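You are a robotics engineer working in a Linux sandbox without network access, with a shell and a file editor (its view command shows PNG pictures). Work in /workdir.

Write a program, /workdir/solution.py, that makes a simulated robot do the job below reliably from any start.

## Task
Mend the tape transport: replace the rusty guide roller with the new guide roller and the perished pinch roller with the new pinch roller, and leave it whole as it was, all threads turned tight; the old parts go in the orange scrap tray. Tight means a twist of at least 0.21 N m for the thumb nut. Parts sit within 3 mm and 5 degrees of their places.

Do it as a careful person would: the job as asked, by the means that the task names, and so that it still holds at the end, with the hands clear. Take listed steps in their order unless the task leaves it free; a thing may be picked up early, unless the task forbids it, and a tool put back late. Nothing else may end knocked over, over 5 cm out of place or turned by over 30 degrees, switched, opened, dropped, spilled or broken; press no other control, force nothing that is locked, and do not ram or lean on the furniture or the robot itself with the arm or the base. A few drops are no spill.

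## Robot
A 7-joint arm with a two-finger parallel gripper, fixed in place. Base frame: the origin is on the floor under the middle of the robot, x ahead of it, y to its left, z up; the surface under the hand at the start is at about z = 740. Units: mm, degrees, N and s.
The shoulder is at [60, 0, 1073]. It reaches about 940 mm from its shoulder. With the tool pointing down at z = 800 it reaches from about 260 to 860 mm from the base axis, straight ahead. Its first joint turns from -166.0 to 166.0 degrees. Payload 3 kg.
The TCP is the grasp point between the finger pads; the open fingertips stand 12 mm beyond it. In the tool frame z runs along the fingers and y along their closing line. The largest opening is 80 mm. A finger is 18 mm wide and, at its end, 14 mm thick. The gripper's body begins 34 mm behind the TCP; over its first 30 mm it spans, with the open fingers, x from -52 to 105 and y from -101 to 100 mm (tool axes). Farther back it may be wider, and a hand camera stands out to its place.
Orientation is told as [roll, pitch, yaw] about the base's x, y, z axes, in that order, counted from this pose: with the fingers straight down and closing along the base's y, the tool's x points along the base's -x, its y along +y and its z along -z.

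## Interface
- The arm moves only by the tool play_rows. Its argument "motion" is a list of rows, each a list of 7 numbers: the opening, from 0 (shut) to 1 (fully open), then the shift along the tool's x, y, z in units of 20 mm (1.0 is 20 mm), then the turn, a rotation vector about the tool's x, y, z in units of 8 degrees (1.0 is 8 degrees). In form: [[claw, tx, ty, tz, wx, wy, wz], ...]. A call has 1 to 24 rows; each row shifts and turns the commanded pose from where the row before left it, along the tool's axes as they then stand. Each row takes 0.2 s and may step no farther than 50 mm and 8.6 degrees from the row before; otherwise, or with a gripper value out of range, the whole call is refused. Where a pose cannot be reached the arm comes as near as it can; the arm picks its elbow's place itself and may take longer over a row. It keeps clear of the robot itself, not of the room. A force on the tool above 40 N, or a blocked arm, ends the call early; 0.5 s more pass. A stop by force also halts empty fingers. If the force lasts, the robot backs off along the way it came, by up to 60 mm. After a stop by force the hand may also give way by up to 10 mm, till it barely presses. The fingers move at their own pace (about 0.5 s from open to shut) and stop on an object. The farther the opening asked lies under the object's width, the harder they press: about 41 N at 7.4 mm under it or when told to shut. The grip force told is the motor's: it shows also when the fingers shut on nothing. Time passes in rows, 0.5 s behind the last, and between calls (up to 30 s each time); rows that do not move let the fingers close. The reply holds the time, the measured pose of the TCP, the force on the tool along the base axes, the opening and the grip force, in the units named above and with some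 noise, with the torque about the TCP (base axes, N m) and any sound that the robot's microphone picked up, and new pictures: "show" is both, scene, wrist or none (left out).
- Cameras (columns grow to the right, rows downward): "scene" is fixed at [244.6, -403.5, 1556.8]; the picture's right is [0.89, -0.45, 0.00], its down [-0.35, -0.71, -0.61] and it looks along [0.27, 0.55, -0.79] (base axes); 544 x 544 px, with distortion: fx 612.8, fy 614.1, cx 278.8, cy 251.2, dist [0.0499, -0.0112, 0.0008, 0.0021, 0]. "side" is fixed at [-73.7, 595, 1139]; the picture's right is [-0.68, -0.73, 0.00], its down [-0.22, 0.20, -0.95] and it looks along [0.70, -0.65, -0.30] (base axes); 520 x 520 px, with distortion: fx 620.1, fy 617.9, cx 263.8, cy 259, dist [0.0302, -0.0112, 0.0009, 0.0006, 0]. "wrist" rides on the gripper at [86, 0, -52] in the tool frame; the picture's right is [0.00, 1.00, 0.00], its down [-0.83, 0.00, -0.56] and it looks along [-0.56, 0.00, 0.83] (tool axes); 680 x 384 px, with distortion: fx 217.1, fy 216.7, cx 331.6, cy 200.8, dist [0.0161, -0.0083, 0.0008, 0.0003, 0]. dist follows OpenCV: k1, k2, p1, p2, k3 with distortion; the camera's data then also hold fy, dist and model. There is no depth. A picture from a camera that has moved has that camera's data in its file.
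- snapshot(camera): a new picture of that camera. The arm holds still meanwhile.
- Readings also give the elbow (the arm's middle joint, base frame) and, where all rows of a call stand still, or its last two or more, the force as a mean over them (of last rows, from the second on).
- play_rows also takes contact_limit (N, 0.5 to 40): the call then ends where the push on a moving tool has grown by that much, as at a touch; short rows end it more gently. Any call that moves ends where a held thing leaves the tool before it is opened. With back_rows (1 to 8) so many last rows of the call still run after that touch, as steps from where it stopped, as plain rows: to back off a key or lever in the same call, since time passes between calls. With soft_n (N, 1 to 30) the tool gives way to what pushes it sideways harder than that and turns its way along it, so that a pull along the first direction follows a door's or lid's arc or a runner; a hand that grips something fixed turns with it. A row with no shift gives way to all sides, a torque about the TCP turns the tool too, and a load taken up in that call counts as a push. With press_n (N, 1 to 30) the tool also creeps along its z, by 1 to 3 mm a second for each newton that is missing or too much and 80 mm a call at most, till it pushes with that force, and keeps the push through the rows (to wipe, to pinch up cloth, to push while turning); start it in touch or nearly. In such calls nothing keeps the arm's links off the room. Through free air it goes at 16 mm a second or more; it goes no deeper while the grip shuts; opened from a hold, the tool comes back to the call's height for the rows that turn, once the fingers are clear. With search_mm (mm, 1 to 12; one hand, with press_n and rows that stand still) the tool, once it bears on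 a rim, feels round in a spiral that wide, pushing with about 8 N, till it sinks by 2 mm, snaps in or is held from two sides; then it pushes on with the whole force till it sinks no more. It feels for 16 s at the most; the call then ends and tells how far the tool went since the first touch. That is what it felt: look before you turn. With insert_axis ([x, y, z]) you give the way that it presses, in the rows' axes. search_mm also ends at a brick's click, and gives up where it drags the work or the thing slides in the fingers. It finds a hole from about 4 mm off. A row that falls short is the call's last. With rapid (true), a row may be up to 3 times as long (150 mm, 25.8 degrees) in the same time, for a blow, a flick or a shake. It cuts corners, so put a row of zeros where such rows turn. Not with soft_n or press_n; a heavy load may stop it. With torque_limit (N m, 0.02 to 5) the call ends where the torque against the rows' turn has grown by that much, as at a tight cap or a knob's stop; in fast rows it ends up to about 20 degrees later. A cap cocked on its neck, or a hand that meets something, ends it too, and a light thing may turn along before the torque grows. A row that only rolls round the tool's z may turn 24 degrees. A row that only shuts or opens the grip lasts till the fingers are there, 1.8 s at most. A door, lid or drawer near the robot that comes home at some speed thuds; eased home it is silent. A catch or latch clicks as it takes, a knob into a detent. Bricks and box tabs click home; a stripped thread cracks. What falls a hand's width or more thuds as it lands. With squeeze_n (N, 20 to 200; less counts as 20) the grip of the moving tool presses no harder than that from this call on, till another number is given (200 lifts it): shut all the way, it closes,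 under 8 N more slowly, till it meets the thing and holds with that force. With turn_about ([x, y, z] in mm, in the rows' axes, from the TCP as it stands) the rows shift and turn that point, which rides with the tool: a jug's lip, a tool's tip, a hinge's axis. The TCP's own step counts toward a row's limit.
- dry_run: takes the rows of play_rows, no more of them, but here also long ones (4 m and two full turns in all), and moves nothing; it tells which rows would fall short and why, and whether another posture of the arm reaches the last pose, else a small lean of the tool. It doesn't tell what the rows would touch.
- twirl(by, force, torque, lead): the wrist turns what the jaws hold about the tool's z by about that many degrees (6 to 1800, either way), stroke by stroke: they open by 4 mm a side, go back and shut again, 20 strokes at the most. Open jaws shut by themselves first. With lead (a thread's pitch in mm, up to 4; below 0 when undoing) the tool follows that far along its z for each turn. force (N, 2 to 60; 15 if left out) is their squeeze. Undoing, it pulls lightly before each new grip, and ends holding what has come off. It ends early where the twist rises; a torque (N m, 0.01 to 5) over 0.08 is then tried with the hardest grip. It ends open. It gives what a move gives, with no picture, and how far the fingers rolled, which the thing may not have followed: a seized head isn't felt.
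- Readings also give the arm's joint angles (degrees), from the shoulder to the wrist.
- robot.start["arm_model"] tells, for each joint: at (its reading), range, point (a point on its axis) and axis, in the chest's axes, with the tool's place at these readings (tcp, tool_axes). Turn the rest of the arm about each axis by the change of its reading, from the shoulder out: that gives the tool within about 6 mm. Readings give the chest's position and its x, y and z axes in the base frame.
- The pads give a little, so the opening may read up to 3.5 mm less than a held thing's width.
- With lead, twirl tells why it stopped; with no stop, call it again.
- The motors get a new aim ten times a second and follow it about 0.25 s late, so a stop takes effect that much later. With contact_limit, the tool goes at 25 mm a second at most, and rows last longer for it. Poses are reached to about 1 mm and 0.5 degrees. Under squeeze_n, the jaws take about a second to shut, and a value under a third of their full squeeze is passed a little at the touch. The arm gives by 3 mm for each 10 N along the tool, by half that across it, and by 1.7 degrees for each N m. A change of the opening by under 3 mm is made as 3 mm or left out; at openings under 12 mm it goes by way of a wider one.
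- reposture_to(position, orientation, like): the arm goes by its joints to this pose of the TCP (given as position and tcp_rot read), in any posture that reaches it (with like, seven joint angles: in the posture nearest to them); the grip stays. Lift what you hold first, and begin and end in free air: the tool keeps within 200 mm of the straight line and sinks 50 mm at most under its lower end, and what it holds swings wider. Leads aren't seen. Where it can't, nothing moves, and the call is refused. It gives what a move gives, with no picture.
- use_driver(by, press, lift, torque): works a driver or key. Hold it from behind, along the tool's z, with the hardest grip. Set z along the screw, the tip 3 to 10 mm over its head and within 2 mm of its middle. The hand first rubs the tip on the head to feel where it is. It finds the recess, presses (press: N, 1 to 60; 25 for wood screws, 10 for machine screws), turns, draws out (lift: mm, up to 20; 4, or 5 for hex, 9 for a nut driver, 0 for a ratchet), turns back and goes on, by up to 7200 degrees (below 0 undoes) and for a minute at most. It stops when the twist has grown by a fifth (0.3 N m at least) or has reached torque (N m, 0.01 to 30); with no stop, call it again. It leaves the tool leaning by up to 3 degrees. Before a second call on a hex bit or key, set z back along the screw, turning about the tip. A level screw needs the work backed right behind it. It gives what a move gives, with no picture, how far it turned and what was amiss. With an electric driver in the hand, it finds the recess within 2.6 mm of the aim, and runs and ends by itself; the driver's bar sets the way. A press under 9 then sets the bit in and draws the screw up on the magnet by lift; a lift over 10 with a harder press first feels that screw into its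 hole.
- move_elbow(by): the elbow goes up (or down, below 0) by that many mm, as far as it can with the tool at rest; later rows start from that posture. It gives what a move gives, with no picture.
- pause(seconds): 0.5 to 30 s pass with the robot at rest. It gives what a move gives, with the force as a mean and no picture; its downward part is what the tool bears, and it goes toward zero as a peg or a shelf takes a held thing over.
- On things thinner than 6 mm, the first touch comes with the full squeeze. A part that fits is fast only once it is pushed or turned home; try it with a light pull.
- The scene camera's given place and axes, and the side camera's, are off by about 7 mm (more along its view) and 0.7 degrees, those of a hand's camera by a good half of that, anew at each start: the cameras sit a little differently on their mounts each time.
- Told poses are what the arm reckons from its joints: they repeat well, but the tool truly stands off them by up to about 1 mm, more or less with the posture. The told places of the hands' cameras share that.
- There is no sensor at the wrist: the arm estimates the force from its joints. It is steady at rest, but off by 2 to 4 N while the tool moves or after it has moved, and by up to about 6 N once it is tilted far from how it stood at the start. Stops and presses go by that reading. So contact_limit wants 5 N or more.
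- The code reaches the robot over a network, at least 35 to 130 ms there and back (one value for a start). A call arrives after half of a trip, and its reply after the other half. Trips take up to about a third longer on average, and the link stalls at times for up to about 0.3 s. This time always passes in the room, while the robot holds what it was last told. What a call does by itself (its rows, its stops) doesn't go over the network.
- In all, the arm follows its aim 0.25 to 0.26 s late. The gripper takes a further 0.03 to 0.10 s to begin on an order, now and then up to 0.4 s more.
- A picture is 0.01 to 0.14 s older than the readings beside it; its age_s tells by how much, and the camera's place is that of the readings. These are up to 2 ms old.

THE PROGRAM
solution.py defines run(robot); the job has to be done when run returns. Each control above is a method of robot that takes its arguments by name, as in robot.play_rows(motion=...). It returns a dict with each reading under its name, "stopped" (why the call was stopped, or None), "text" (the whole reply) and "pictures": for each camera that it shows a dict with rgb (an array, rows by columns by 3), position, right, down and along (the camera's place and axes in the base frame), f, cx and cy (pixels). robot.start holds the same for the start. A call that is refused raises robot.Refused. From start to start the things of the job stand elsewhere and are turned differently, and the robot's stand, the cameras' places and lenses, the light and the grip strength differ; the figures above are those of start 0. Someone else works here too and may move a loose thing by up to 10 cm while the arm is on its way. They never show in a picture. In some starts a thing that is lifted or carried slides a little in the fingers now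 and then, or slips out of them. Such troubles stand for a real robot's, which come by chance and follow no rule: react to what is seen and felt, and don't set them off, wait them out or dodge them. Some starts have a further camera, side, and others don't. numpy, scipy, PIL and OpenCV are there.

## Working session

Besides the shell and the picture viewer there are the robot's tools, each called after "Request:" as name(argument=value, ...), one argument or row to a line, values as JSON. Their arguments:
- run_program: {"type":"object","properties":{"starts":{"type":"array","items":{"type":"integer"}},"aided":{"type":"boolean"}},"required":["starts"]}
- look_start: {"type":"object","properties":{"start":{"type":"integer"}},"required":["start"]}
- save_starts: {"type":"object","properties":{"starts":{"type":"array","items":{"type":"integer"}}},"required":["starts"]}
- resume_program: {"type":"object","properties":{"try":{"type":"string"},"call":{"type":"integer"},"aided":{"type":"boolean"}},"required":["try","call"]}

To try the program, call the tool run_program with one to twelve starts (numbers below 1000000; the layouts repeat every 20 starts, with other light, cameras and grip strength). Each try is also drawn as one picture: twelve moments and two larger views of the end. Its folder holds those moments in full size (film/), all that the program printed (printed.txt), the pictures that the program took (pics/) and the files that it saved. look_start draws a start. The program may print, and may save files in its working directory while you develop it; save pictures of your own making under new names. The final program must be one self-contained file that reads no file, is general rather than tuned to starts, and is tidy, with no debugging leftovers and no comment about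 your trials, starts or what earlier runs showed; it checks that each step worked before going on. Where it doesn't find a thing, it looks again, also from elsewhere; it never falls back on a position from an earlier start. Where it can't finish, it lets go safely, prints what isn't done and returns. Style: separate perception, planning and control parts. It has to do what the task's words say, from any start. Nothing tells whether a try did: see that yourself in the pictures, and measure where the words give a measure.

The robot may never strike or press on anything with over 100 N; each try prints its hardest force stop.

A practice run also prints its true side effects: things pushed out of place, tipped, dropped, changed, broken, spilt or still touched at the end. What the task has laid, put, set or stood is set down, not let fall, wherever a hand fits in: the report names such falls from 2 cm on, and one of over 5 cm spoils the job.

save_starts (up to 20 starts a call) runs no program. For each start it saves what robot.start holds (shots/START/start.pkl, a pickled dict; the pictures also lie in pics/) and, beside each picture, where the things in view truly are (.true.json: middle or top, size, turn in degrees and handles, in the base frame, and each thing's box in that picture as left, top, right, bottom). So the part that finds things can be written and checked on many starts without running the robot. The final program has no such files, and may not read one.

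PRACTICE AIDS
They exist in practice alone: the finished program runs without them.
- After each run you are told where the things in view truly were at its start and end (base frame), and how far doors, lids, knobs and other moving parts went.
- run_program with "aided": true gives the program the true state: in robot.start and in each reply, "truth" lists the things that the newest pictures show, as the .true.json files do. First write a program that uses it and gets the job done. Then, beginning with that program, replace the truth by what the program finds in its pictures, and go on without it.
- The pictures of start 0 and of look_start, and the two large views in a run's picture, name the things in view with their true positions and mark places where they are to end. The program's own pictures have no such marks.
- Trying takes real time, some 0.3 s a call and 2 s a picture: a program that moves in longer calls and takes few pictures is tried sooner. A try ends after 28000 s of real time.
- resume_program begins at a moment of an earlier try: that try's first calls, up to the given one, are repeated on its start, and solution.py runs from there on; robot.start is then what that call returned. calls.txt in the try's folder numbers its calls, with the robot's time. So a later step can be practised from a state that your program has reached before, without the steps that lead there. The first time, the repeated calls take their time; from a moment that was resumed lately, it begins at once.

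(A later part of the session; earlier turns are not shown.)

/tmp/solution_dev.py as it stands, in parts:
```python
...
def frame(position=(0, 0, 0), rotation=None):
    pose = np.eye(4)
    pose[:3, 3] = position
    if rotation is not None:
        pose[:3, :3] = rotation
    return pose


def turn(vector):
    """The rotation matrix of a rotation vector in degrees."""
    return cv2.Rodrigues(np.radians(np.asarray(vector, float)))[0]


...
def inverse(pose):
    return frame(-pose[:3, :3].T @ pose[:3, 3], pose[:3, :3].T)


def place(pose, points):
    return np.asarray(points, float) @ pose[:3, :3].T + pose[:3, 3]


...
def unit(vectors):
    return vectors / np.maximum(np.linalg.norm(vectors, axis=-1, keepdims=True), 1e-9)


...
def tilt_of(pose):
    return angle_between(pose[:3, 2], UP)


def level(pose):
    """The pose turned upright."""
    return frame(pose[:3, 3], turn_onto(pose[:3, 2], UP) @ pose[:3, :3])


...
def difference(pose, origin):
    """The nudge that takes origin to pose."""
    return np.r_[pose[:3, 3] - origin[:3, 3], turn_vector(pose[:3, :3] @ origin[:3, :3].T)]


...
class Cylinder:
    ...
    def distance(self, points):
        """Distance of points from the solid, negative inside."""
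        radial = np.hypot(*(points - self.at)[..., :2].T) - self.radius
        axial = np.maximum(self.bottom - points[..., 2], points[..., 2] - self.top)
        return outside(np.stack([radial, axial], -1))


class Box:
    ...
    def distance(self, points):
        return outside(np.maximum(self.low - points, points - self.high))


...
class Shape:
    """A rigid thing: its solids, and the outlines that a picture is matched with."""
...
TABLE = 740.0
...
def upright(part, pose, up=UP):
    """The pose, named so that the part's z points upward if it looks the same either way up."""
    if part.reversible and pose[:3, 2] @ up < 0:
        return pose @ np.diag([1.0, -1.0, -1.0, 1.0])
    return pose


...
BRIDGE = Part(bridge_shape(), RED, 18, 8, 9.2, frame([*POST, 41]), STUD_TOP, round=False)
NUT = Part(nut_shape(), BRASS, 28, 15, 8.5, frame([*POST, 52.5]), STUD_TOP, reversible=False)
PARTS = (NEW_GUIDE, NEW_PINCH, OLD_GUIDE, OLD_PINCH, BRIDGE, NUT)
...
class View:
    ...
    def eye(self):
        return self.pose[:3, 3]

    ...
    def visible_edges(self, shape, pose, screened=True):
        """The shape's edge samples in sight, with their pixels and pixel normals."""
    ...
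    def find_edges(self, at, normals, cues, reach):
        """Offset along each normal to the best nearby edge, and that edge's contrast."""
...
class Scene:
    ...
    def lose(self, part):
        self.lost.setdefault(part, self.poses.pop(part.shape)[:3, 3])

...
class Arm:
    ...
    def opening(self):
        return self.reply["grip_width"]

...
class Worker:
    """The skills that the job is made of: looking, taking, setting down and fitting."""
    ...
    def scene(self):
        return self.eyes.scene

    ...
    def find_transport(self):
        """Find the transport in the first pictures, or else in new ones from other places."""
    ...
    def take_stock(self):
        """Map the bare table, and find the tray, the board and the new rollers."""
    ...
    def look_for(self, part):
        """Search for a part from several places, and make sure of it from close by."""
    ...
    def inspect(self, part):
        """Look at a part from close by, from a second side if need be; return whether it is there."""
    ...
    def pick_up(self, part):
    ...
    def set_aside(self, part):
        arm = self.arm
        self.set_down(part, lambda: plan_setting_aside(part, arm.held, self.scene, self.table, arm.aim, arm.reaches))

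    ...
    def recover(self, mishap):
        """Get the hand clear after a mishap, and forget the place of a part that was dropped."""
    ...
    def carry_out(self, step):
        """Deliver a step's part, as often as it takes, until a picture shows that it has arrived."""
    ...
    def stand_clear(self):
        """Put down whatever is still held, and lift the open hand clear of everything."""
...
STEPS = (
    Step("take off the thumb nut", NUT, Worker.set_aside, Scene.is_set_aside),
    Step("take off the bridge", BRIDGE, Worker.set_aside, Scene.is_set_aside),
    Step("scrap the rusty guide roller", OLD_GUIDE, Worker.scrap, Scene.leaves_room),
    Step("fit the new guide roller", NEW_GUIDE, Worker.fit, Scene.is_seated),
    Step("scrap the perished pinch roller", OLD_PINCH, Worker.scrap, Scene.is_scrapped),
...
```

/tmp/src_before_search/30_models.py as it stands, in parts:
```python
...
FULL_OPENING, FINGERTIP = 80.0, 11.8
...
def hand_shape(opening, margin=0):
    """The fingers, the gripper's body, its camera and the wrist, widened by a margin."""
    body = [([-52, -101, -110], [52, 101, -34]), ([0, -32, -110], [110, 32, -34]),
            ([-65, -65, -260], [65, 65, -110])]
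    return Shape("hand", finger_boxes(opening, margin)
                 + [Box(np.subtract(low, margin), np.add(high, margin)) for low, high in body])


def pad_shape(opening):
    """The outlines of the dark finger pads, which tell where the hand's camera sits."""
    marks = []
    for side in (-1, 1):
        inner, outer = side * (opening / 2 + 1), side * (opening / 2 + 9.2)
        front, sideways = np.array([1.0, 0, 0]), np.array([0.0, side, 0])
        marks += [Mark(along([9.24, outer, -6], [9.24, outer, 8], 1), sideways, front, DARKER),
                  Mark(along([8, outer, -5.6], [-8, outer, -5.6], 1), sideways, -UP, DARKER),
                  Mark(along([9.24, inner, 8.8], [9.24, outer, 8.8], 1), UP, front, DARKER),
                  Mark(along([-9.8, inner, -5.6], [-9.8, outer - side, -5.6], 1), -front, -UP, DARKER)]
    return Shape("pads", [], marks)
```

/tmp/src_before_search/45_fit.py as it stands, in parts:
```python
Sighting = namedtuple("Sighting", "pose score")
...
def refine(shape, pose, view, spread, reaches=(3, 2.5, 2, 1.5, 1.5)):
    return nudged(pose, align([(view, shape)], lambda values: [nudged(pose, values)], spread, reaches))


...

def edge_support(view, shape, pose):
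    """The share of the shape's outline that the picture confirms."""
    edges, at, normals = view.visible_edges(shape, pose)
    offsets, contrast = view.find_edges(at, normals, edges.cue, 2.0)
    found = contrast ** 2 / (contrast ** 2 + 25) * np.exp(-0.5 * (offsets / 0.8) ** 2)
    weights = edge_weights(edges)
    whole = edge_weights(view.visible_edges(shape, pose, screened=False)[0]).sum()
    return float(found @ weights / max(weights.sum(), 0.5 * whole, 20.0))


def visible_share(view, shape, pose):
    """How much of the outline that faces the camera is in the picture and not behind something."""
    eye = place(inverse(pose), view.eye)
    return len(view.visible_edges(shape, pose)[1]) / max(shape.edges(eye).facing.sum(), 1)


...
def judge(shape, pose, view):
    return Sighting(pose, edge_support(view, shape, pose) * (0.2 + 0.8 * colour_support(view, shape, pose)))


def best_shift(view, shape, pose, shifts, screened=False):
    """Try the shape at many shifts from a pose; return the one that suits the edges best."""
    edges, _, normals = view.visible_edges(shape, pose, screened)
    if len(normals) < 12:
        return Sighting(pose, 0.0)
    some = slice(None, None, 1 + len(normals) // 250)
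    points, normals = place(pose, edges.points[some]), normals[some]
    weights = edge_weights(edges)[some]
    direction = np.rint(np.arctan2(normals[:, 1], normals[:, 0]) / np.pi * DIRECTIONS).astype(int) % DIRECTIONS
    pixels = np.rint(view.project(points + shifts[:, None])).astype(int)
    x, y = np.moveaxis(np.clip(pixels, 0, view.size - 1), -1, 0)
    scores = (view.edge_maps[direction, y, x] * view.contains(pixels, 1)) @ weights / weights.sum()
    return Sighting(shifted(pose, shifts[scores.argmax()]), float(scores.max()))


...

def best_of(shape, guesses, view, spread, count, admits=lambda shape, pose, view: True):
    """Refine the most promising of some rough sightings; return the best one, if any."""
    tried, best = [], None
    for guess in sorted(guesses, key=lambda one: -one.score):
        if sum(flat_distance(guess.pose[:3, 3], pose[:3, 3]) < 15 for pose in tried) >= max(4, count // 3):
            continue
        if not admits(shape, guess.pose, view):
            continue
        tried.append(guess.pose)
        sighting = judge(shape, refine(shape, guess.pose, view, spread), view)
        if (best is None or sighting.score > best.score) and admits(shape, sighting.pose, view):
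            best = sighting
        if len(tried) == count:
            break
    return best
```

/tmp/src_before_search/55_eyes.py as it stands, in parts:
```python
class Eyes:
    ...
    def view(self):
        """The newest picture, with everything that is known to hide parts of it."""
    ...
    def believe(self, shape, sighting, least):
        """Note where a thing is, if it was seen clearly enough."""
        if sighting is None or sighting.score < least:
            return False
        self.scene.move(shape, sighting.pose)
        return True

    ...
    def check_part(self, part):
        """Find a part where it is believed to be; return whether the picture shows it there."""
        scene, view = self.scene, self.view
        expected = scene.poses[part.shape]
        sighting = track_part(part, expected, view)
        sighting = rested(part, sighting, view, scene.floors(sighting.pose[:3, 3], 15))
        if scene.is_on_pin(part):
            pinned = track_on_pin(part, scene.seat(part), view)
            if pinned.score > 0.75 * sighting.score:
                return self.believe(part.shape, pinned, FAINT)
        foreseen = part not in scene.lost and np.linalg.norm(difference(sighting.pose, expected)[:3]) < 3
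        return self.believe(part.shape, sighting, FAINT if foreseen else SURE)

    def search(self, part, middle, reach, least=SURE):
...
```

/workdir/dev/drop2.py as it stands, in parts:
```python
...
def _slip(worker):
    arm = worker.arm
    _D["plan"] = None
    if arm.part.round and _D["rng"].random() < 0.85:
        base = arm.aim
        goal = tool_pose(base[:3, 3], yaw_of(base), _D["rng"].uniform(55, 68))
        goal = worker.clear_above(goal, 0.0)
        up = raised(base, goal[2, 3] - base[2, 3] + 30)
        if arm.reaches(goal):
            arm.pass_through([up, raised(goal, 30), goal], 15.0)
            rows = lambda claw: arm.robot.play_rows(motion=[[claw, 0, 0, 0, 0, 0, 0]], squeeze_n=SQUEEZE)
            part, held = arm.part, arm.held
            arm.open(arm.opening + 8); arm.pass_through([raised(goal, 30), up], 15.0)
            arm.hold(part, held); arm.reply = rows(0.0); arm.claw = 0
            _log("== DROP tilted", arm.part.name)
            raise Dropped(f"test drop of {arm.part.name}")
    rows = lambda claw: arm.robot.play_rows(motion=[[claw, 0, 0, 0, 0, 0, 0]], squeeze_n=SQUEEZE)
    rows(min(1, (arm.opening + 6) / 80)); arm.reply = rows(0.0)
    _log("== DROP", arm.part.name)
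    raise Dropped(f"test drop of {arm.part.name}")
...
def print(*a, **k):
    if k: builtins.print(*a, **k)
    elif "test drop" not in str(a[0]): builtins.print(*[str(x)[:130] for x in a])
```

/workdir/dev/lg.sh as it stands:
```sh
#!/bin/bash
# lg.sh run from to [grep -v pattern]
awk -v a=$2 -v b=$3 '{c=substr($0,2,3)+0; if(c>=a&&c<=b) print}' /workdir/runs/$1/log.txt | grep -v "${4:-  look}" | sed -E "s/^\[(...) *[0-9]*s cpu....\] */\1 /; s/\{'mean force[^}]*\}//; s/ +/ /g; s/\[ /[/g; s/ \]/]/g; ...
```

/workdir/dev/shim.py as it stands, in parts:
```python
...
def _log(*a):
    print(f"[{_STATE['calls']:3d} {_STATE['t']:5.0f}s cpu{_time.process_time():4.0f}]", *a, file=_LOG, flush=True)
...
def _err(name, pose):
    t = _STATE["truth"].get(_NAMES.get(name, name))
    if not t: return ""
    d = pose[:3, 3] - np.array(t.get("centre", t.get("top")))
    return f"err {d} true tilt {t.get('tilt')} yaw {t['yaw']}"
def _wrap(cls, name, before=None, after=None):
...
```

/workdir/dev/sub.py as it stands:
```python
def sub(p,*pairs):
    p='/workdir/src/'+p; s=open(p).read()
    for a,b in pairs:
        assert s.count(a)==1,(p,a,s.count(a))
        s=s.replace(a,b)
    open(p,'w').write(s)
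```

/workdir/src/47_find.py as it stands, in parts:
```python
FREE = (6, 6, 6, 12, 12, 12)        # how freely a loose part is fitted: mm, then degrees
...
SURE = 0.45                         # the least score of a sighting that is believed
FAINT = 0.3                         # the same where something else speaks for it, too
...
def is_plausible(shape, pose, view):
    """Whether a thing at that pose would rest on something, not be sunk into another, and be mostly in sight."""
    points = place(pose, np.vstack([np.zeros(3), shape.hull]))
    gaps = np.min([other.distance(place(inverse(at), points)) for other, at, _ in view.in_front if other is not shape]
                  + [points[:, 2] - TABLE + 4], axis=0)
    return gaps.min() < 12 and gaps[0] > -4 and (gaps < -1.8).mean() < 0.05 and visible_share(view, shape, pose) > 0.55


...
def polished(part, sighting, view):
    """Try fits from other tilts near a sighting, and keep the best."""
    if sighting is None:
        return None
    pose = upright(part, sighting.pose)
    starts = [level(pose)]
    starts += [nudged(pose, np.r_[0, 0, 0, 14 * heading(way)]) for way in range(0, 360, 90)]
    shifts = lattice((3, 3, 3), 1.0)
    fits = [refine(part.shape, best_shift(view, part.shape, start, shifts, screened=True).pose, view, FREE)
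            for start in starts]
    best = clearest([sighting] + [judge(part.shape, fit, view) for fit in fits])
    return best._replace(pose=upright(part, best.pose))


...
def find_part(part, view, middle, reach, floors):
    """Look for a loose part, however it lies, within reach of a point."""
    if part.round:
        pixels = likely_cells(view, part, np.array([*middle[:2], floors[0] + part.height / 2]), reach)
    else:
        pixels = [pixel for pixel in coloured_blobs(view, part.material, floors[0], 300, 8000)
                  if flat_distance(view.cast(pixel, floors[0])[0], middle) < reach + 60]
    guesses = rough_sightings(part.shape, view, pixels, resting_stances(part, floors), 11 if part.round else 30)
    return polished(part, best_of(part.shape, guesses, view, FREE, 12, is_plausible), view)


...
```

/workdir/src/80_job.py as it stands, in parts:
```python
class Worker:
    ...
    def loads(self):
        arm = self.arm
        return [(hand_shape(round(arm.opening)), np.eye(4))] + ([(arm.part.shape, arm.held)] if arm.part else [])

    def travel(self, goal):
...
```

```bash
cd /workdir/dev; cat > /tmp/x.py <<'E'
from sub import sub
sub('45_fit.py',
('''def edge_support(view, shape, pose):
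    """The share of the shape's outline that the picture confirms."""
    edges, at, normals = view.visible_edges(shape, pose)
    offsets, contrast = view.find_edges(at, normals, edges.cue, 2.0)
    found = contrast ** 2 / (contrast ** 2 + 25) * np.exp(-0.5 * (offsets / 0.8) ** 2)
    weights''','''def confirmed_edges(view, shape, pose):
    """The shape's edge samples in sight, and how well the picture confirms each, from 0 to 1."""
    edges, at, normals = view.visible_edges(shape, pose)
    offsets, contrast = view.find_edges(at, normals, edges.cue, 2.0)
    return edges, contrast ** 2 / (contrast ** 2 + 25) * np.exp(-0.5 * (offsets / 0.8) ** 2)


def edge_support(view, shape, pose):
    """The share of the shape's outline that the picture confirms."""
    edges, found = confirmed_edges(view, shape, pose)
    weights'''),
('''def best_shift(''','''def judge_strictly(shape, pose, view):
    """Seen edge-on, a round part's outline suits any straight edges; so its bore has to show, too."""
    edges, found = confirmed_edges(view, shape, pose)
    bore = np.hypot(*edges.points[:, :2].T) < 4
    shown = 1.0 if shape is BRIDGE.shape else min(found[bore].sum() / max(bore.sum(), 15) / 0.6, 1.0)
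    return Sighting(pose, judge(shape, pose, view).score * (0.6 + 0.4 * shown))


def best_shift('''),
('''def best_of(shape, guesses, view, spread, count, admits=lambda shape, pose, view: True):''',
 '''def best_of(shape, guesses, view, spread, count, admits=lambda shape, pose, view: True, rate=judge):'''),
('''        sighting = judge(shape, refine(shape, guess.pose, view, spread), view)
        if (best''','''        sighting = rate(shape, refine(shape, guess.pose, view, spread), view)
        if (best'''))
sub('47_find.py',
('''    """Whether a thing at that pose would rest on something, not be sunk into another, and be mostly in sight."""
    points = place(pose, np.vstack([np.zeros(3), shape.hull]))
    gaps = np.min([other.distance(place(inverse(at), points)) for other, at, _ in view.in_front if other is not shape]
                  + [points[:, 2] - TABLE + 4], axis=0)
    return gaps.min() < 12 and gaps[0] > -4 and (gaps < -1.8).mean() < 0.05 and visible_share(view, shape, pose) > 0.55
''','''    """Whether a part there would be borne but not sunk in, mostly in sight, and not in line with another part."""
    others = [(other, at) for other, at, _ in view.in_front if other is not shape]
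    points, sight = place(pose, shape.hull), unit(pose[:3, 3] - view.eye)
    gaps = np.min([other.distance(place(inverse(at), points)) for other, at in others]
                  + [points[:, 2] - TABLE + 4], axis=0)
    in_line = any(np.linalg.norm(np.cross(at[:3, 3] - view.eye, sight)) < 9
                  for other, at in others if any(other is part.shape for part in PARTS))
    return gaps.min() < 12 and (gaps < -1.8).mean() < 0.05 and not in_line and visible_share(view, shape, pose) > 0.55
'''),
('''    if sighting is None:
        return None
    pose = upright(part, sighting.pose)
    starts = [level(pose)]
''','''    pose = upright(part, sighting.pose)
    starts = [level(pose)] + ([] if part.reversible else [pose @ frame([0, 0, 5], turn([180, 0, 0]))])
'''),
('''    return polished(part, best_of(part.shape, guesses, view, FREE, 12, is_plausible), view)
''','''    best = best_of(part.shape, guesses, view, FREE, 21, is_plausible, judge_strictly)
    return best and judge_strictly(part.shape, polished(part, best, view).pose, view)
'''))
sub('55_eyes.py',
('''        foreseen = part not in scene.lost and np.linalg.norm(difference(sighting.pose, expected)[:3]) < 3
        return self.believe(part.shape, sighting, FAINT if foreseen else SURE)
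''','''        if part not in scene.lost and np.linalg.norm(difference(sighting.pose, expected)[:3]) < 3:
            return self.believe(part.shape, sighting, FAINT)
        return self.believe(part.shape, judge_strictly(part.shape, sighting.pose, view), SURE)
'''))
E
PYTHONPATH=.:$PYTHONPATH python /tmp/x.py
cat > fliptest.py <<'E'

_FLIP = frame(rotation=turn([180, 0, 0]))
def _test(robot):
    global grasp_options, righting_lean
    w = Worker(robot); w.find_transport(); w.take_stock(); w.carry_out(STEPS[0])
    go, rl = grasp_options, righting_lean
    grasp_options = lambda part, pose, *a: go(part, pose @ _FLIP, *a)
    righting_lean = lambda part, held: rl(part, held @ _FLIP)
    for _ in range(5):
        try:
            w.pick_up(NUT); w.set_aside(NUT)
        except Mishap as e: print(e); w.recover(e)
        if NUT in w.scene.lost or not w.inspect(NUT): w.look_for(NUT)
        t = _STATE["truth"]["thumb nut"]["tilt"]; print("tilt", round(tilt_of(w.scene.poses[NUT.shape])), t)
        if t > 170: break
    grasp_options, righting_lean = go, rl
    _log("== FLIPPED"); w.scene.lose(NUT)
    w.carry_out(STEPS[7]); w.stand_clear()
_run = _test
E
./build.sh shim fliptest; OMP_NUM_THREADS=1 timeout 500 python bench.py lie118 nut
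```

```text
2164 solution.py
lie118 ok 19/20 sure 13 falsefaint 0 falsesure 0 t 4.2 | 4/118:30 0.29 1; 4/118:35 0.45 3; 4/118:36 0.36 2; 4/118:37 0.32 4; 4/118:61 0.19 7; 4/118:62 0.44 2; 4/118:71 0.35 2
nut ok 6/7 sure 6 falsefaint 0 falsesure 0 t 3.0 | 7/0:51 0.11 5
```

Request:
run_program(
  starts=[31,26],
  aided=true,
)

```text
start 31: the program ran to its end; ended at 447 s after 270 calls; force stops 0; side effects: none; picture: runs/030_start31/film.png
truly, at the start (base frame, mm): guide roller middle [472.0, 334.0, 761.0], turned -86.0 degrees; pinch roller middle [529.0, 303.0, 761.0], turned -89.0 degrees; roller bridge middle [501.0, 100.0, 803.0], turned -90.0 degrees; thumb nut middle [501.0, 100.0, 814.0], turned -90.0 degrees; rusty guide roller middle [501.0, 146.0, 786.0], turned -90.0 degrees; perished pinch roller middle [501.0, 54.0, 786.0], turned -90.0 degrees; orange scrap tray top [542.0, -159.0, 744.0], turned -100.0 degrees; roller board middle [518.0, 333.0, 750.0], turned -89.0 degrees; tape transport plate middle [535.0, 100.0, 777.0], turned -90.0 degrees
truly, at the end (base frame, mm): guide roller middle [472.0, 334.0, 761.0], turned -86.0 degrees; pinch roller middle [529.0, 303.0, 761.0], turned -89.0 degrees; roller bridge middle [499.0, 99.0, 803.0], turned -90.0 degrees; thumb nut middle [499.0, 99.0, 814.0], turned 129.0 degrees; rusty guide roller middle [499.0, 145.0, 786.0], turned -89.0 degrees; perished pinch roller middle [500.0, 53.0, 786.0], turned -89.0 degrees; orange scrap tray top [542.0, -159.0, 744.0], turned -100.0 degrees; tape transport plate middle [533.0, 99.0, 777.0], turned -89.0 degrees; roller board middle [518.0, 333.0, 750.0], turned -89.0 degrees; tape transport leaflet middle [815.0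, 100.0, 873.0], turned -90.0 degrees; scrap tray middle [542.0, -159.0, 755.0], turned -100.0 degrees
tilt 88 90
tilt 180 180
Trying again: the thumb nut isn't where it was.
calls 270 time 447.4 cpu 57

start 26: the program ran to its end; ended at 438 s after 266 calls; force stops 0; side effects: none; picture: runs/030_start26/film.png
truly, at the start (base frame, mm): guide roller middle [152.0, 662.0, 761.0], turned 39.0 degrees; pinch roller middle [220.0, 608.0, 761.0], turned 64.0 degrees; roller bridge middle [354.0, 496.0, 803.0], turned -45.0 degrees; thumb nut middle [354.0, 496.0, 814.0], turned -45.0 degrees; rusty guide roller middle [322.0, 528.0, 786.0], turned -45.0 degrees; perished pinch roller middle [387.0, 463.0, 786.0], turned -45.0 degrees; orange scrap tray top [575.0, 310.0, 744.0], turned -64.0 degrees; tape transport plate middle [378.0, 520.0, 777.0], turned -45.0 degrees; roller board middle [225.0, 651.0, 750.0], turned -46.0 degrees
truly, at the end (base frame, mm): guide roller middle [152.0, 662.0, 761.0], turned 39.0 degrees; pinch roller middle [220.0, 608.0, 761.0], turned 64.0 degrees; roller bridge middle [354.0, 494.0, 803.0], turned -45.0 degrees; thumb nut middle [354.0, 494.0, 814.0], turned -89.0 degrees; rusty guide roller middle [321.0, 527.0, 786.0], turned -45.0 degrees; perished pinch roller middle [386.0, 462.0, 786.0], turned -45.0 degrees; orange scrap tray top [575.0, 310.0, 744.0], turned -64.0 degrees; tape transport plate middle [377.0, 518.0, 777.0], turned -44.0 degrees; roller board middle [225.0, 651.0, 750.0], turned -46.0 degrees; tape transport leaflet middle [576.0, 718.0, 873.0], turned -45.0 degrees; scrap tray middle [575.0, 310.0, 755.0], turned -64.0 degrees
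tilt 89 90
tilt 180 180
calls 266 time 437.7 cpu 54
```

```bash
cd /workdir; f() { grep -h "see $2\|RECOVER\|DROP\|DRAG\|FLIP\|held $2\|40 N" runs/$1/log.txt | awk -v a=$3 '{c=substr($0,2,3)+0; if(c>=a) print}' | sed -E "s/^\[(...) *[0-9]*s cpu....\] */\1 /; s/ +/ /g; s/\[ /[/g; s/true tilt/tt/; s/moved.*err/err/" | cut -c1-140; }; f 030_start31 "thumb nut" 128 | head -30; grep -h -B6 "40 N" runs/029_start22/log.txt | grep -v look | sed -E "s/^\[(...) *[0-9]*s cpu....\] */\1 /; s/ +/ /g" | cut -c1-150
```

```text
130 held thumb nut 0.22 [6.3 -0.3 -1.5] skew 126.3 err [-1.6 2.5 -1.5] tt 133 yaw 35.0
140 see thumb nut 0.60 [376.3 20. 747.7] tilt 180 yaw 13.9 err [0.3 0. 0.7] tt 180 yaw 28.0 
140 == FLIPPED
142 see thumb nut 0.63 [377.7 19.7 744.6] tilt 179 yaw 0.2 err [1.7 -0.3 -2.4] tt 180 yaw 28.0 
144 see thumb nut 0.59 [376.4 19.6 747.7] tilt 180 yaw -0.0 err [0.4 -0.4 0.7] tt 180 yaw 28.0 
153 see thumb nut 0.66 [375.8 20. 747.7] tilt 180 yaw -0.0 err [-0.2 -0. 0.7] tt 180 yaw 28.0 
162 held thumb nut 0.59 [2.3 0. 7.5] skew 157.1 err [0.9 -0.5 0.1] tt 180 yaw 28.0
165 held thumb nut 0.60 [3.7 0. 6.6] skew 155.9 err [-0. -1.6 0.7] tt 96 yaw -3.0
176 see thumb nut 0.25 [362.9 -15.9 758.2] tilt 107 yaw -17.7 err [0.9 9.1 11.2] tt 0 yaw -4.0 REJECTED
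178 see thumb nut 0.39 [363.6 -13.2 761.4] tilt 5 yaw 47.9 err [1.6 11.8 14.4] tt 0 yaw -4.0 REJECTED
180 see thumb nut 0.02 [361.5 -3.6 761.8] tilt 93 yaw 0.0 err [-0.5 21.4 14.8] tt 0 yaw -4.0 REJECTED
180 == RECOVER the thumb nut isn't where it was
182 see thumb nut 0.61 [364.2 -26.2 743.2] tilt 8 yaw -131.4 err [2.2 -1.2 -3.8] tt 0 yaw -4.0 
184 see thumb nut 0.63 [362.3 -25.2 747.7] tilt 0 yaw -131.5 err [0.3 -0.2 0.7] tt 0 yaw -4.0 
186 see thumb nut 0.59 [362. -25.1 747.7] tilt 0 yaw -131.4 err [0. -0.1 0.7] tt 0 yaw -4.0 
194 held thumb nut 0.73 [-1. 0.1 8.2] skew 0.8 err [0.5 -0.4 0.5] tt 0 yaw -4.0
198 held thumb nut 0.86 [-1. -0.1 8.3] skew 0.3 err [-0.6 0.1 0.1] tt 0 yaw 167.0
200 held thumb nut 0.75 [-1.4 -0.1 8.5] skew 0.5 err [-0.8 0.4 0.2] tt 1 yaw 167.0
269 see thumb nut 0.59 [499.4 98.5 814.9] tilt 0 yaw -89.2 err [0.4 -0.5 0.9] tt 0 yaw 129.0 
355 play 24 [468.1 -16.8 820.5] [ 0.2 28.1 150.3] F [-0.3 1.3 -0.1] Tz -0.1 w 0.0 
356 play 9 cont [467.8 -16.1 787.5] [ 0.1 28.1 150.2] F [-1.6 2.1 -0.6] Tz 0.22 w 0.0 
357 play 8 cont [467.4 -16.3 785.1] [ 0.1 28.1 150.2] F [-2.1 -0.1 0.3] Tz 0.21 w 0.0 STOP stopped in row 4: the force on the tool changed by as much 
358 play 9 cont [468.6 7.1 785. ] [ 0.1 28.2 150.2] F [-0.9 -3.4 6.8] Tz 0.05 w 0.0 
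359 play 7 cont [467.7 7.6 817.1] [ 0.2 28.1 150.2] F [-2.5 1. -0.6] Tz -0.2 w 0.0 
359 == inspect roller bridge
360 play 1 [465.9 5.6 817.6] [ 0.4 28.3 150.4] F [-0.7 -0.7 -1.7] Tz -0.04 w 79.6 STOP stopped in row 1: the force on the tool passed its limit at 40 
```

```bash
cd /workdir/dev; cat > /tmp/x.py <<'E'
from sub import sub
sub('30_models.py',
('''def pad_shape(opening):''','''# The room that the empty hand takes up, whatever its opening.
EMPTY_HAND = Shape("hand", hand_shape(FULL_OPENING).solids + [Box([-9.5, -40, -40], [9.5, 40, FINGERTIP])])


def pad_shape(opening):'''))
sub('80_job.py',
('''        return [(hand_shape(round(arm.opening)), np.eye(4))] + ([(arm.part.shape, arm.held)] if arm.part else [])
''','''        if arm.part is None:
            return [(EMPTY_HAND, np.eye(4))]
        return [(hand_shape(round(arm.opening)), np.eye(4)), (arm.part.shape, arm.held)]
'''))
E
PYTHONPATH=.:$PYTHONPATH python /tmp/x.py; sed -i 's/_D\["rng"\].random() < 0.85/_D["rng"].random() < 0.6/' drop2.py; ./build.sh shim drop2
```

```text
2195 solution.py
```

Request:
run_program(
  starts=[23,27,32,36],
  aided=true,
)

```text
start 23: the program ran to its end; ended at 807 s after 250 calls; force stops 0; side effects: none; picture: runs/031_start23/film.png
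truly, at the start (base frame, mm): guide roller middle [485.0, 214.0, 761.0], turned -90.0 degrees; pinch roller middle [469.0, 108.0, 759.0], turned -150.0 degrees; roller bridge middle [451.0, -50.0, 803.0], turned -90.0 degrees; thumb nut middle [451.0, -50.0, 814.0], turned -90.0 degrees; rusty guide roller middle [451.0, -4.0, 786.0], turned -90.0 degrees; perished pinch roller middle [451.0, -96.0, 786.0], turned -90.0 degrees; orange scrap tray top [471.0, -276.0, 744.0], turned -98.0 degrees; tape transport plate middle [485.0, -50.0, 777.0], turned -90.0 degrees; scrap tray middle [471.0, -276.0, 755.0], turned -98.0 degrees; roller board middle [475.0, 180.0, 750.0], turned -90.0 degrees; tape transport leaflet middle [765.0, -50.0, 873.0], turned -90.0 degrees
truly, at the end (base frame, mm): guide roller middle [475.0, 181.0, 765.0], turned -130.0 degrees; pinch roller middle [469.0, 108.0, 759.0], turned -150.0 degrees; roller bridge middle [349.0, 56.0, 744.0], turned -75.0 degrees; thumb nut middle [315.0, -101.0, 747.0], turned -11.0 degrees; rusty guide roller middle [474.0, -248.0, 756.0], turned -178.0 degrees; perished pinch roller middle [450.0, -96.0, 786.0], turned -90.0 degrees; orange scrap tray top [471.0, -277.0, 744.0], turned -98.0 degrees; red patch lead middle [629.0, -485.0, 743.0]; blue patch lead middle [629.0, -555.0, 743.0]; red patch plug middle [744.0, -465.0, 747.0], turned -90.0 degrees; red patch plug middle [744.0, -505.0, 747.0], turned -90.0 degrees; scrap tray middle [471.0, -277.0, 755.0], turned -98.0 degrees; blue patch plug middle [744.0, -535.0, 747.0], turned -90.0 degrees; blue patch plug middle [744.0, -575.0, 747.0], turned -90.0 degrees; tape transport plate middle [484.0, -50.0, 777.0], turned -90.0 degrees; tape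 transport leaflet middle [765.0, -50.0, 873.0], turned -90.0 degrees
Trying again: the arm was stopped on its way.
Trying again: the arm was stopped on its way.
Trying again: the arm was stopped on its way.
Trying again: the arm was stopped on its way.
Trying again: the arm was stopped on its way.
Trying again: the arm was stopped on its way.
Trying again: the arm was stopped on its way.
Trying again: the arm was stopped on its way.
Trying again: the arm was stopped on its way.
Stopped: the new guide roller couldn't be brought to its place. Not done: fit the new guide roller; scrap the perished pinch rolle
calls 250 time 806.9 cpu 683

start 27: the program ran to its end; ended at 868 s after 324 calls; force stops 0; side effects: none; picture: runs/031_start27/film.png
truly, at the start (base frame, mm): guide roller middle [177.0, 551.0, 758.0], turned 90.0 degrees; pinch roller middle [227.0, 497.0, 757.0], turned 38.0 degrees; roller bridge middle [389.0, 390.0, 803.0], turned -45.0 degrees; thumb nut middle [389.0, 390.0, 814.0], turned -45.0 degrees; rusty guide roller middle [357.0, 422.0, 786.0], turned -45.0 degrees; perished pinch roller middle [422.0, 357.0, 786.0], turned -45.0 degrees; orange scrap tray top [620.0, 211.0, 744.0], turned -49.0 degrees; scrap tray middle [620.0, 211.0, 755.0], turned -49.0 degrees; tape transport plate middle [413.0, 414.0, 777.0], turned -45.0 degrees; tape transport leaflet middle [611.0, 612.0, 873.0], turned -45.0 degrees; red patch lead middle [823.0, 208.0, 743.0]
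truly, at the end (base frame, mm): guide roller middle [305.0, 492.0, 756.0], turned 45.0 degrees; pinch roller middle [227.0, 497.0, 757.0], turned 38.0 degrees; roller bridge middle [244.0, 393.0, 744.0], turned -30.0 degrees; thumb nut middle [335.0, 319.0, 747.0], turned 67.0 degrees; rusty guide roller middle [595.0, 227.0, 759.0], turned -136.0 degrees; perished pinch roller middle [422.0, 357.0, 786.0], turned -45.0 degrees; orange scrap tray top [620.0, 211.0, 744.0], turned -49.0 degrees; scrap tray middle [620.0, 211.0, 755.0], turned -49.0 degrees; red patch lead middle [823.0, 208.0, 743.0]; blue patch lead middle [872.0, 159.0, 743.0]; red patch plug middle [890.0, 304.0, 747.0], turned -45.0 degrees; red patch plug middle [918.0, 275.0, 747.0], turned -45.0 degrees; blue patch plug middle [940.0, 254.0, 747.0], turned -45.0 degrees; blue patch plug middle [968.0, 226.0, 747.0], turned -45.0 degrees; tape transport plate middle [413.0, 414.0, 777.0], turned -45.0 degrees; tape transport leaflet middle [611.0, 612.0, 873.0], turned -45.0 degrees
Stopped: the new guide roller wasn't found. Not done: fit the new guide roller; scrap the perished pinch roller; fit the new pinch
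calls 324 time 867.7 cpu 431

start 32: the program ran to its end; ended at 940 s after 531 calls; force stops 0; side effects: none; picture: runs/031_start32/film.png
truly, at the start (base frame, mm): guide roller middle [221.0, 542.0, 761.0], turned 50.0 degrees; pinch roller middle [313.0, 464.0, 758.0], turned -15.0 degrees; roller bridge middle [425.0, 354.0, 803.0], turned -45.0 degrees; thumb nut middle [425.0, 354.0, 814.0], turned -45.0 degrees; rusty guide roller middle [392.0, 387.0, 786.0], turned -45.0 degrees; perished pinch roller middle [457.0, 322.0, 786.0], turned -45.0 degrees; orange scrap tray top [632.0, 209.0, 744.0], turned -35.0 degrees; roller board middle [279.0, 534.0, 750.0], turned -45.0 degrees
truly, at the end (base frame, mm): guide roller middle [392.0, 386.0, 786.0], turned -43.0 degrees; pinch roller middle [457.0, 321.0, 786.0], turned 0.0 degrees; roller bridge middle [424.0, 353.0, 803.0], turned -45.0 degrees; thumb nut middle [425.0, 353.0, 814.0], turned -171.0 degrees; rusty guide roller middle [606.0, 228.0, 756.0], turned -90.0 degrees; perished pinch roller middle [648.0, 198.0, 756.0], turned -87.0 degrees; orange scrap tray top [640.0, 205.0, 744.0], turned -35.0 degrees; scrap tray middle [640.0, 205.0, 755.0], turned -35.0 degrees; red patch lead middle [858.0, 172.0, 743.0]; tape transport plate middle [448.0, 377.0, 777.0], turned -45.0 degrees; blue patch lead middle [908.0, 123.0, 743.0]; red patch plug middle [926.0, 268.0, 747.0], turned -45.0 degrees; red patch plug middle [954.0, 240.0, 747.0], turned -45.0 degrees; blue patch plug middle [975.0, 218.0, 747.0], turned -45.0 degrees; tape transport leaflet middle [647.0, 576.0, 873.0], turned -45.0 degrees; blue patch plug middle [1003.0, 190.0, 747.0], turned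 -45.0 degrees
The tape transport is mended.
calls 531 time 939.9 cpu 222

start 36: the program ran to its end; ended at 749 s after 447 calls; force stops 0; side effects: none; picture: runs/031_start36/film.png
truly, at the start (base frame, mm): guide roller middle [200.0, 572.0, 752.0], turned -42.0 degrees; pinch roller middle [91.0, 650.0, 761.0], turned 135.0 degrees; roller bridge middle [319.0, 460.0, 803.0], turned -45.0 degrees; thumb nut middle [319.0, 460.0, 814.0], turned -45.0 degrees; rusty guide roller middle [286.0, 493.0, 786.0], turned -45.0 degrees; perished pinch roller middle [351.0, 428.0, 786.0], turned -45.0 degrees; orange scrap tray top [547.0, 281.0, 744.0], turned -25.0 degrees; tape transport plate middle [343.0, 484.0, 777.0], turned -45.0 degrees; tape transport leaflet middle [541.0, 682.0, 873.0], turned -45.0 degrees; scrap tray middle [547.0, 281.0, 755.0], turned -25.0 degrees
truly, at the end (base frame, mm): guide roller middle [286.0, 491.0, 786.0], turned 121.0 degrees; pinch roller middle [352.0, 427.0, 786.0], turned 86.0 degrees; roller bridge middle [319.0, 459.0, 803.0], turned -45.0 degrees; thumb nut middle [319.0, 459.0, 814.0], turned 141.0 degrees; rusty guide roller middle [514.0, 297.0, 756.0], turned -12.0 degrees; perished pinch roller middle [559.0, 275.0, 756.0], turned 174.0 degrees; orange scrap tray top [547.0, 281.0, 744.0], turned -25.0 degrees; scrap tray middle [547.0, 281.0, 755.0], turned -25.0 degrees; red patch lead middle [752.0, 278.0, 743.0]; blue patch lead middle [802.0, 229.0, 743.0]; red patch plug middle [820.0, 374.0, 747.0], turned -45.0 degrees; tape transport plate middle [343.0, 484.0, 777.0], turned -45.0 degrees; red patch plug middle [848.0, 346.0, 747.0], turned -45.0 degrees; blue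 patch plug middle [869.0, 325.0, 747.0], turned -45.0 degrees; blue patch plug middle [897.0, 296.0, 747.0], turned -45.0 degrees; order board middle [676.0, 250.0, 579.0], turned -45.0 degrees
The tape transport is mended.
calls 447 time 749.0 cpu 218
```

```bash
cd /workdir; dev/lg.sh 031_start23 168 215 "look\|see plate\|see roller board\|see scrap" | cut -c1-200 | head -50; echo; f() { grep -h "see $2\|RECOVER\|DROP\|DRAG\|FLIP\|held $2\|40 N" runs/$1/log.txt | awk -v a=$3 '{c=substr($0,2,3)+0; if(c>=a) print}' | sed -E "s/^\[(...) *[0-9]*s cpu....\] */\1 /; s/ +/ /g; s/\[ /[/g; s/true tilt/tt/; s/moved.*err/err/; s/new guide roller//" | cut -c1-110; }; f 031_start27 "new guide" 200 | head -40
```

```text
168 play 1 [474.7 -247.5 763.9] [-0.2 -0.2 75.3] F [-0.6 -0.6 0.] Tz 0.0 w 41.1 
169 play 8 cont [474.3 -247.4 797.2] [-0.2 -0.2 75.3] F [0. -1.5 -1.] Tz 0.05 w 41.1 
169 == inspect rusty guide roller
170 play 1 [474.3 -247.3 797.1] [-0.2 -0.2 74.8] F [0.1 -1.3 -0.5] Tz 0.05 w 80.0 
171 play 4 [474.5 -247.4 821.] [-0.2 -0.2 74.8] F [-0.8 -0.4 -0.6] Tz 0.0 w 80.0 
172 see rusty guide roller 0.58 [474. -248. 755.9] tilt 0 yaw -4.3 err [-0. -0. -0.1] tt 0 yaw -178.0 
172 == carry_out fit the new guide roller
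172 == inspect new guide roller
173 play 24 [484.5 195.4 824.3] [-0.1 0.3 124.3] F [-0.3 -1.6 0.9] Tz 0.0 w 80.0 
174 play 2 [484.8 214.4 824.1] [-0.2 0.2 126.5] F [-0.1 -0.8 0.5] Tz -0.04 w 80.0 
175 see new guide roller 0.56 [484.7 214.5 760.9] tilt 0 yaw 0.0 err [-0.3 0.5 -0.1] tt 0 yaw -90.0 
175 == pick_up new guide roller
175 == aim_at new guide roller
176 play 4 [484.9 214.3 828.4] [-0.2 0.2 140.] F [-0.4 -0.7 -0.7] Tz 0.12 w 80.0 
177 see new guide roller 0.49 [484.4 214.5 760.9] tilt 0 yaw 0.3 err [-0.6 0.5 -0.1] tt 0 yaw -90.0 
178 play 1 [485. 214.3 828.4] [-0.2 0.2 140.] F [-0.6 -0.8 -0.7] Tz 0.12 w 40.9 
179 play 4 [485.1 215. 801.3] [-0.2 0.2 139.9] F [0.8 -0.7 0.3] Tz 0.14 w 40.9 
180 play 8 cont [485.2 214.7 772.2] [-0.2 0.2 139.9] F [-0.1 -0.8 0.8] Tz 0.01 w 40.9 
181 play 3 cont [485. 215. 768.6] [-0.2 0.2 140.] F [-0.6 -1.3 0.5] Tz 0.01 w 40.9 
182 play 1 [485. 215. 768.6] [-0.2 0.2 139.9] F [-0.6 -1.3 0.4] Tz 0.01 w 29.2 
183 play 3 cont [485.1 214.7 772.7] [-0.2 0.2 139.9] F [-0.6 -1. -1.1] Tz 0.02 w 29.2 
184 play 5 cont [484.9 214.9 797.9] [-0.2 0.2 139.9] F [0.2 -1.3 -1.1] Tz -0.06 w 29.2 
185 held new guide roller 0.54 [1. 0. 6.5] skew 0.1 moved [1.2 0. -1.2 -0.1 0.1 -0.] err [-0.1 0.3 0.7] tt 0 yaw -90.0
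186 play 3 [478.8 177.7 805.4] [-0.2 0.2 139.9] F [-0.8 -0.8 0.4] Tz 0.05 w 29.2 
187 dry every row is in reach
188 play 13 [479.1 177.8 805.6] [0. 57.5 139.9] F [-0.8 -0.6 1.1] Tz 0.32 w 29.2 
189 play 1 [479.1 177.9 805.3] [-0.9 57.7 139.1] F [0. 0.7 1.6] Tz 0.24 w 37.4 
190 play 10 [479.1 178.5 835.7] [-0.4 0. 139.8] F [-0.6 -0.3 0.6] Tz 0.09 w 37.4 
191 play 1 [479.2 178.3 835.7] [-0.4 0.1 139.7] F [-0.2 -0.3 0.9] Tz 0.11 w 0.0 
191 == DROP tilted new guide roller
191 == RECOVER test drop of new guide roller
192 play 1 [479.2 178.3 835.7] [-0.4 0.1 139.7] F [0. -0.5 0.8] Tz 0.1 w 40.8 
193 play 18 [479.5 177.9 889.4] [0.1 -0.3 20.1] F [-1. -0.6 0.] Tz 0.14 w 40.8 
194 see new pinch roller 0.59 [469.3 107.3 756.2] tilt 31 yaw 12.2 err [0.3 -0.7 -2.8] tt 31 yaw -150.0 
194 see new guide roller 0.29 [474.6 176.6 764.8] tilt 77 yaw 45.6 err [-0.4 -4.4 -0.2] tt 90 yaw -130.0 REJECTED
195 play 14 [479.9 177.9 889.7] [-0.4 -0.1 110.2] F [-0.4 -0.1 -0.3] Tz 0.12 w 40.8 
196 see new pinch roller 0.39 [468.5 107.5 758.1] tilt 30 yaw 12.7 err [-0.5 -0.5 -0.9] tt 31 yaw -150.0 REJECTED
196 see new pinch roller 0.40 [468.5 107.6 758.1] tilt 30 yaw -5.7 err [-0.5 -0.4 -0.9] tt 31 yaw -150.0 REJECTED
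196 see new guide roller 0.33 [450.8 172.6 774.2] tilt 68 yaw -89.7 err [-24.2 -8.4 9.2] tt 90 yaw -130.0 
196 == inspect new guide roller
197 play 1 [480. 178. 889.8] [-0.4 -0.1 110.1] F [-0.5 -0.4 -0.2] Tz 0.13 w 79.8 
198 play 5 [451.1 172.6 839.6] [-0.3 -0.1 110.6] F [-0.3 -1.1 1.5] Tz 0.11 w 79.8 
199 see new guide roller 0.32 [447.6 174.6 769.] tilt 71 yaw -94.7 err [-27.4 -6.4 4.] tt 90 yaw -130.0 REJECTED
200 play 14 [451.3 172.9 839.6] [-0.2 -0.3 20.9] F [-0.4 -0.1 0.2] Tz 0.02 w 79.8 
201 see new guide roller 0.10 [463. 176.5 773.8] tilt 53 yaw -89.2 err [-12. -4.5 8.8] tt 90 yaw -130.0 REJECTED
202 play 24 [478.7 178.7 887.1] [-0.1 0.3 -171.9] F [-0.5 -0.5 0.1] Tz -0.09 w 79.8 
203 play 2 [480.3 178.5 889.9] [0. 0.3 -164.9] F [0. -0.7 -0.3] Tz -0.12 w 79.8 
204 play 1 [478.7 178.6 889.9] [0.1 0. -164.6] F [0.2 -1.4 -0.4] Tz -0.09 w 79.8 
205 see new guide roller 0.27 [454.8 175.2 763.8] tilt 64 yaw -89.3 err [-20.2 -5.8 -1.2] tt 90 yaw -130.0 REJECTED
206 play 24 [479.1 178.5 889.8] [0. -0.2 26.] F [1.4 -0.5 0.1] Tz 0.05 w 79.8 

204 held  0.67 [0.2 -0. 7.7] skew 0.4 err [-1.1 0.4 1.1] tt 29 yaw 90.0
207 == DROP 
207 == RECOVER test drop of 
210 see  0.36 [300.4 488.2 765.3] tilt 88 yaw 46.1 err [-4.6 -3.8 9.3] tt 90 yaw 45.0 
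213 see  0.35 [303.3 492.7 754.4] tilt 90 yaw 47.3 err [-1.7 0.7 -1.6] tt 90 yaw 45.0 REJECTED
216 see  0.31 [305.3 491.7 757.7] tilt 90 yaw 45.1 err [0.3 -0.3 1.7] tt 90 yaw 45.0 REJECTED
218 see  0.30 [321.4 501.8 782.4] tilt 76 yaw -136.6 err [16.4 9.8 26.4] tt 90 yaw 45.0 
220 see  0.29 [317.3 496.2 775. ] tilt 54 yaw -140.7 err [12.3 4.2 19. ] tt 90 yaw 45.0 REJECTED
222 see  0.25 [312.2 505.6 774.6] tilt 71 yaw -136.8 err [7.2 13.6 18.6] tt 90 yaw 45.0 REJECTED
225 see  0.24 [305.4 491.6 756. ] tilt 80 yaw 47.4 err [0.4 -0.4 -0. ] tt 90 yaw 45.0 REJECTED
228 see  0.34 [334. 409.1 778. ] tilt 89 yaw 117.6 err [29. -82.9 22. ] tt 90 yaw 45.0 
231 see  0.38 [336.4 408.1 781.5] tilt 86 yaw 122.0 err [31.4 -83.9 25.5] tt 90 yaw 45.0 REJECTED
233 see  0.32 [340.4 400.8 769.7] tilt 79 yaw 111.8 err [35.4 -91.2 13.7] tt 90 yaw 45.0 REJECTED
235 see  0.38 [301. 491.6 758.5] tilt 82 yaw 50.4 err [-4. -0.4 2.5] tt 90 yaw 45.0 
237 see  0.37 [303.4 492.3 755.1] tilt 90 yaw 46.4 err [-1.6 0.3 -0.9] tt 90 yaw 45.0 REJECTED
239 see  0.30 [304.7 492.1 757.1] tilt 89 yaw 45.3 err [-0.3 0.1 1.1] tt 90 yaw 45.0 REJECTED
241 see  0.33 [303. 492.8 757.1] tilt 86 yaw 44.2 err [-2. 0.8 1.1] tt 90 yaw 45.0 
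244 see  0.36 [303.2 492.5 755.1] tilt 89 yaw 46.6 err [-1.8 0.5 -0.9] tt 90 yaw 45.0 REJECTED
246 see  0.31 [304.9 492. 757.2] tilt 90 yaw 45.0 err [-0.1 0. 1.2] tt 90 yaw 45.0 REJECTED
248 see  0.25 [200.1 530.2 757.8] tilt 62 yaw 131.7 err [-104.9 38.2 1.8] tt 90 yaw 45.0 REJECTED
250 see  0.34 [195.2 854.3 757.8] tilt 43 yaw 140.4 err [-109.8 362.3 1.8] tt 90 yaw 45.0 
252 see  0.07 [198.8 862.9 757.6] tilt 33 yaw 139.1 err [-106.2 370.9 1.6] tt 90 yaw 45.0 REJECTED
255 see  0.17 [200.9 851.3 756.7] tilt 55 yaw 139.0 err [-104.1 359.3 0.7] tt 90 yaw 45.0 REJECTED
259 see  0.26 [357.8 316. 783.7] tilt 57 yaw 130.7 err [52.8 -176. 27.7] tt 90 yaw 45.0 REJECTED
261 see  0.31 [450.6 414.6 817.2] tilt 77 yaw 132.7 err [145.6 -77.4 61.2] tt 90 yaw 45.0 
264 see  0.25 [437.7 410.1 816. ] tilt 64 yaw 135.3 err [132.7 -81.9 60. ] tt 90 yaw 45.0 REJECTED
266 see  0.37 [455.6 427.7 806.6] tilt 89 yaw 135.5 err [150.6 -64.3 50.6] tt 90 yaw 45.0 REJECTED
269 see  0.34 [570.9 183.2 755.9] tilt 50 yaw 127.8 err [265.9 -308.8 -0.1] tt 90 yaw 45.0 
271 see  0.23 [577.4 185.2 756.2] tilt 60 yaw 127.7 err [272.4 -306.8 0.2] tt 90 yaw 45.0 REJECTED
273 see  0.11 [563.6 177.9 752.8] tilt 48 yaw 128.5 err [258.6 -314.1 -3.2] tt 90 yaw 45.0 REJECTED
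277 see  0.31 [857.1 213.9 760. ] tilt 50 yaw 41.1 err [552.1 -278.1 4. ] tt 90 yaw 45.0 
279 see  0.29 [864.1 214.2 754.9] tilt 50 yaw 39.9 err [559.1 -277.8 -1.1] tt 90 yaw 45.0 REJECTED
281 see  0.12 [864.6 210.3 757. ] tilt 64 yaw 45.1 err [559.6 -281.7 1. ] tt 90 yaw 45.0 REJECTED
285 see  0.33 [216.1 529.3 758.6] tilt 90 yaw 134.8 err [-88.9 37.3 2.6] tt 90 yaw 45.0 
287 see  0.23 [222. 525.4 759.9] tilt 85 yaw 134.1 err [-83. 33.4 3.9] tt 90 yaw 45.0 REJECTED
289 see  0.17 [221.2 540.8 763.7] tilt 71 yaw 138.4 err [-83.8 48.8 7.7] tt 90 yaw 45.0 REJECTED
292 see  0.42 [292.8 485.6 755.5] tilt 89 yaw 135.3 err [-12.2 -6.4 -0.5] tt 90 yaw 45.0 
295 see  0.18 [296. 493.8 753. ] tilt 87 yaw 133.8 err [-9. 1.8 -3. ] tt 90 yaw 45.0 REJECTED
297 see  0.33 [301.2 492.9 756.9] tilt 77 yaw 127.3 err [-3.8 0.9 0.9] tt 90 yaw 45.0 REJECTED
301 see  0.39 [-69.7 590.9 751.8] tilt 48 yaw -40.1 err [-374.7 98.9 -4.2] tt 90 yaw 45.0 
```

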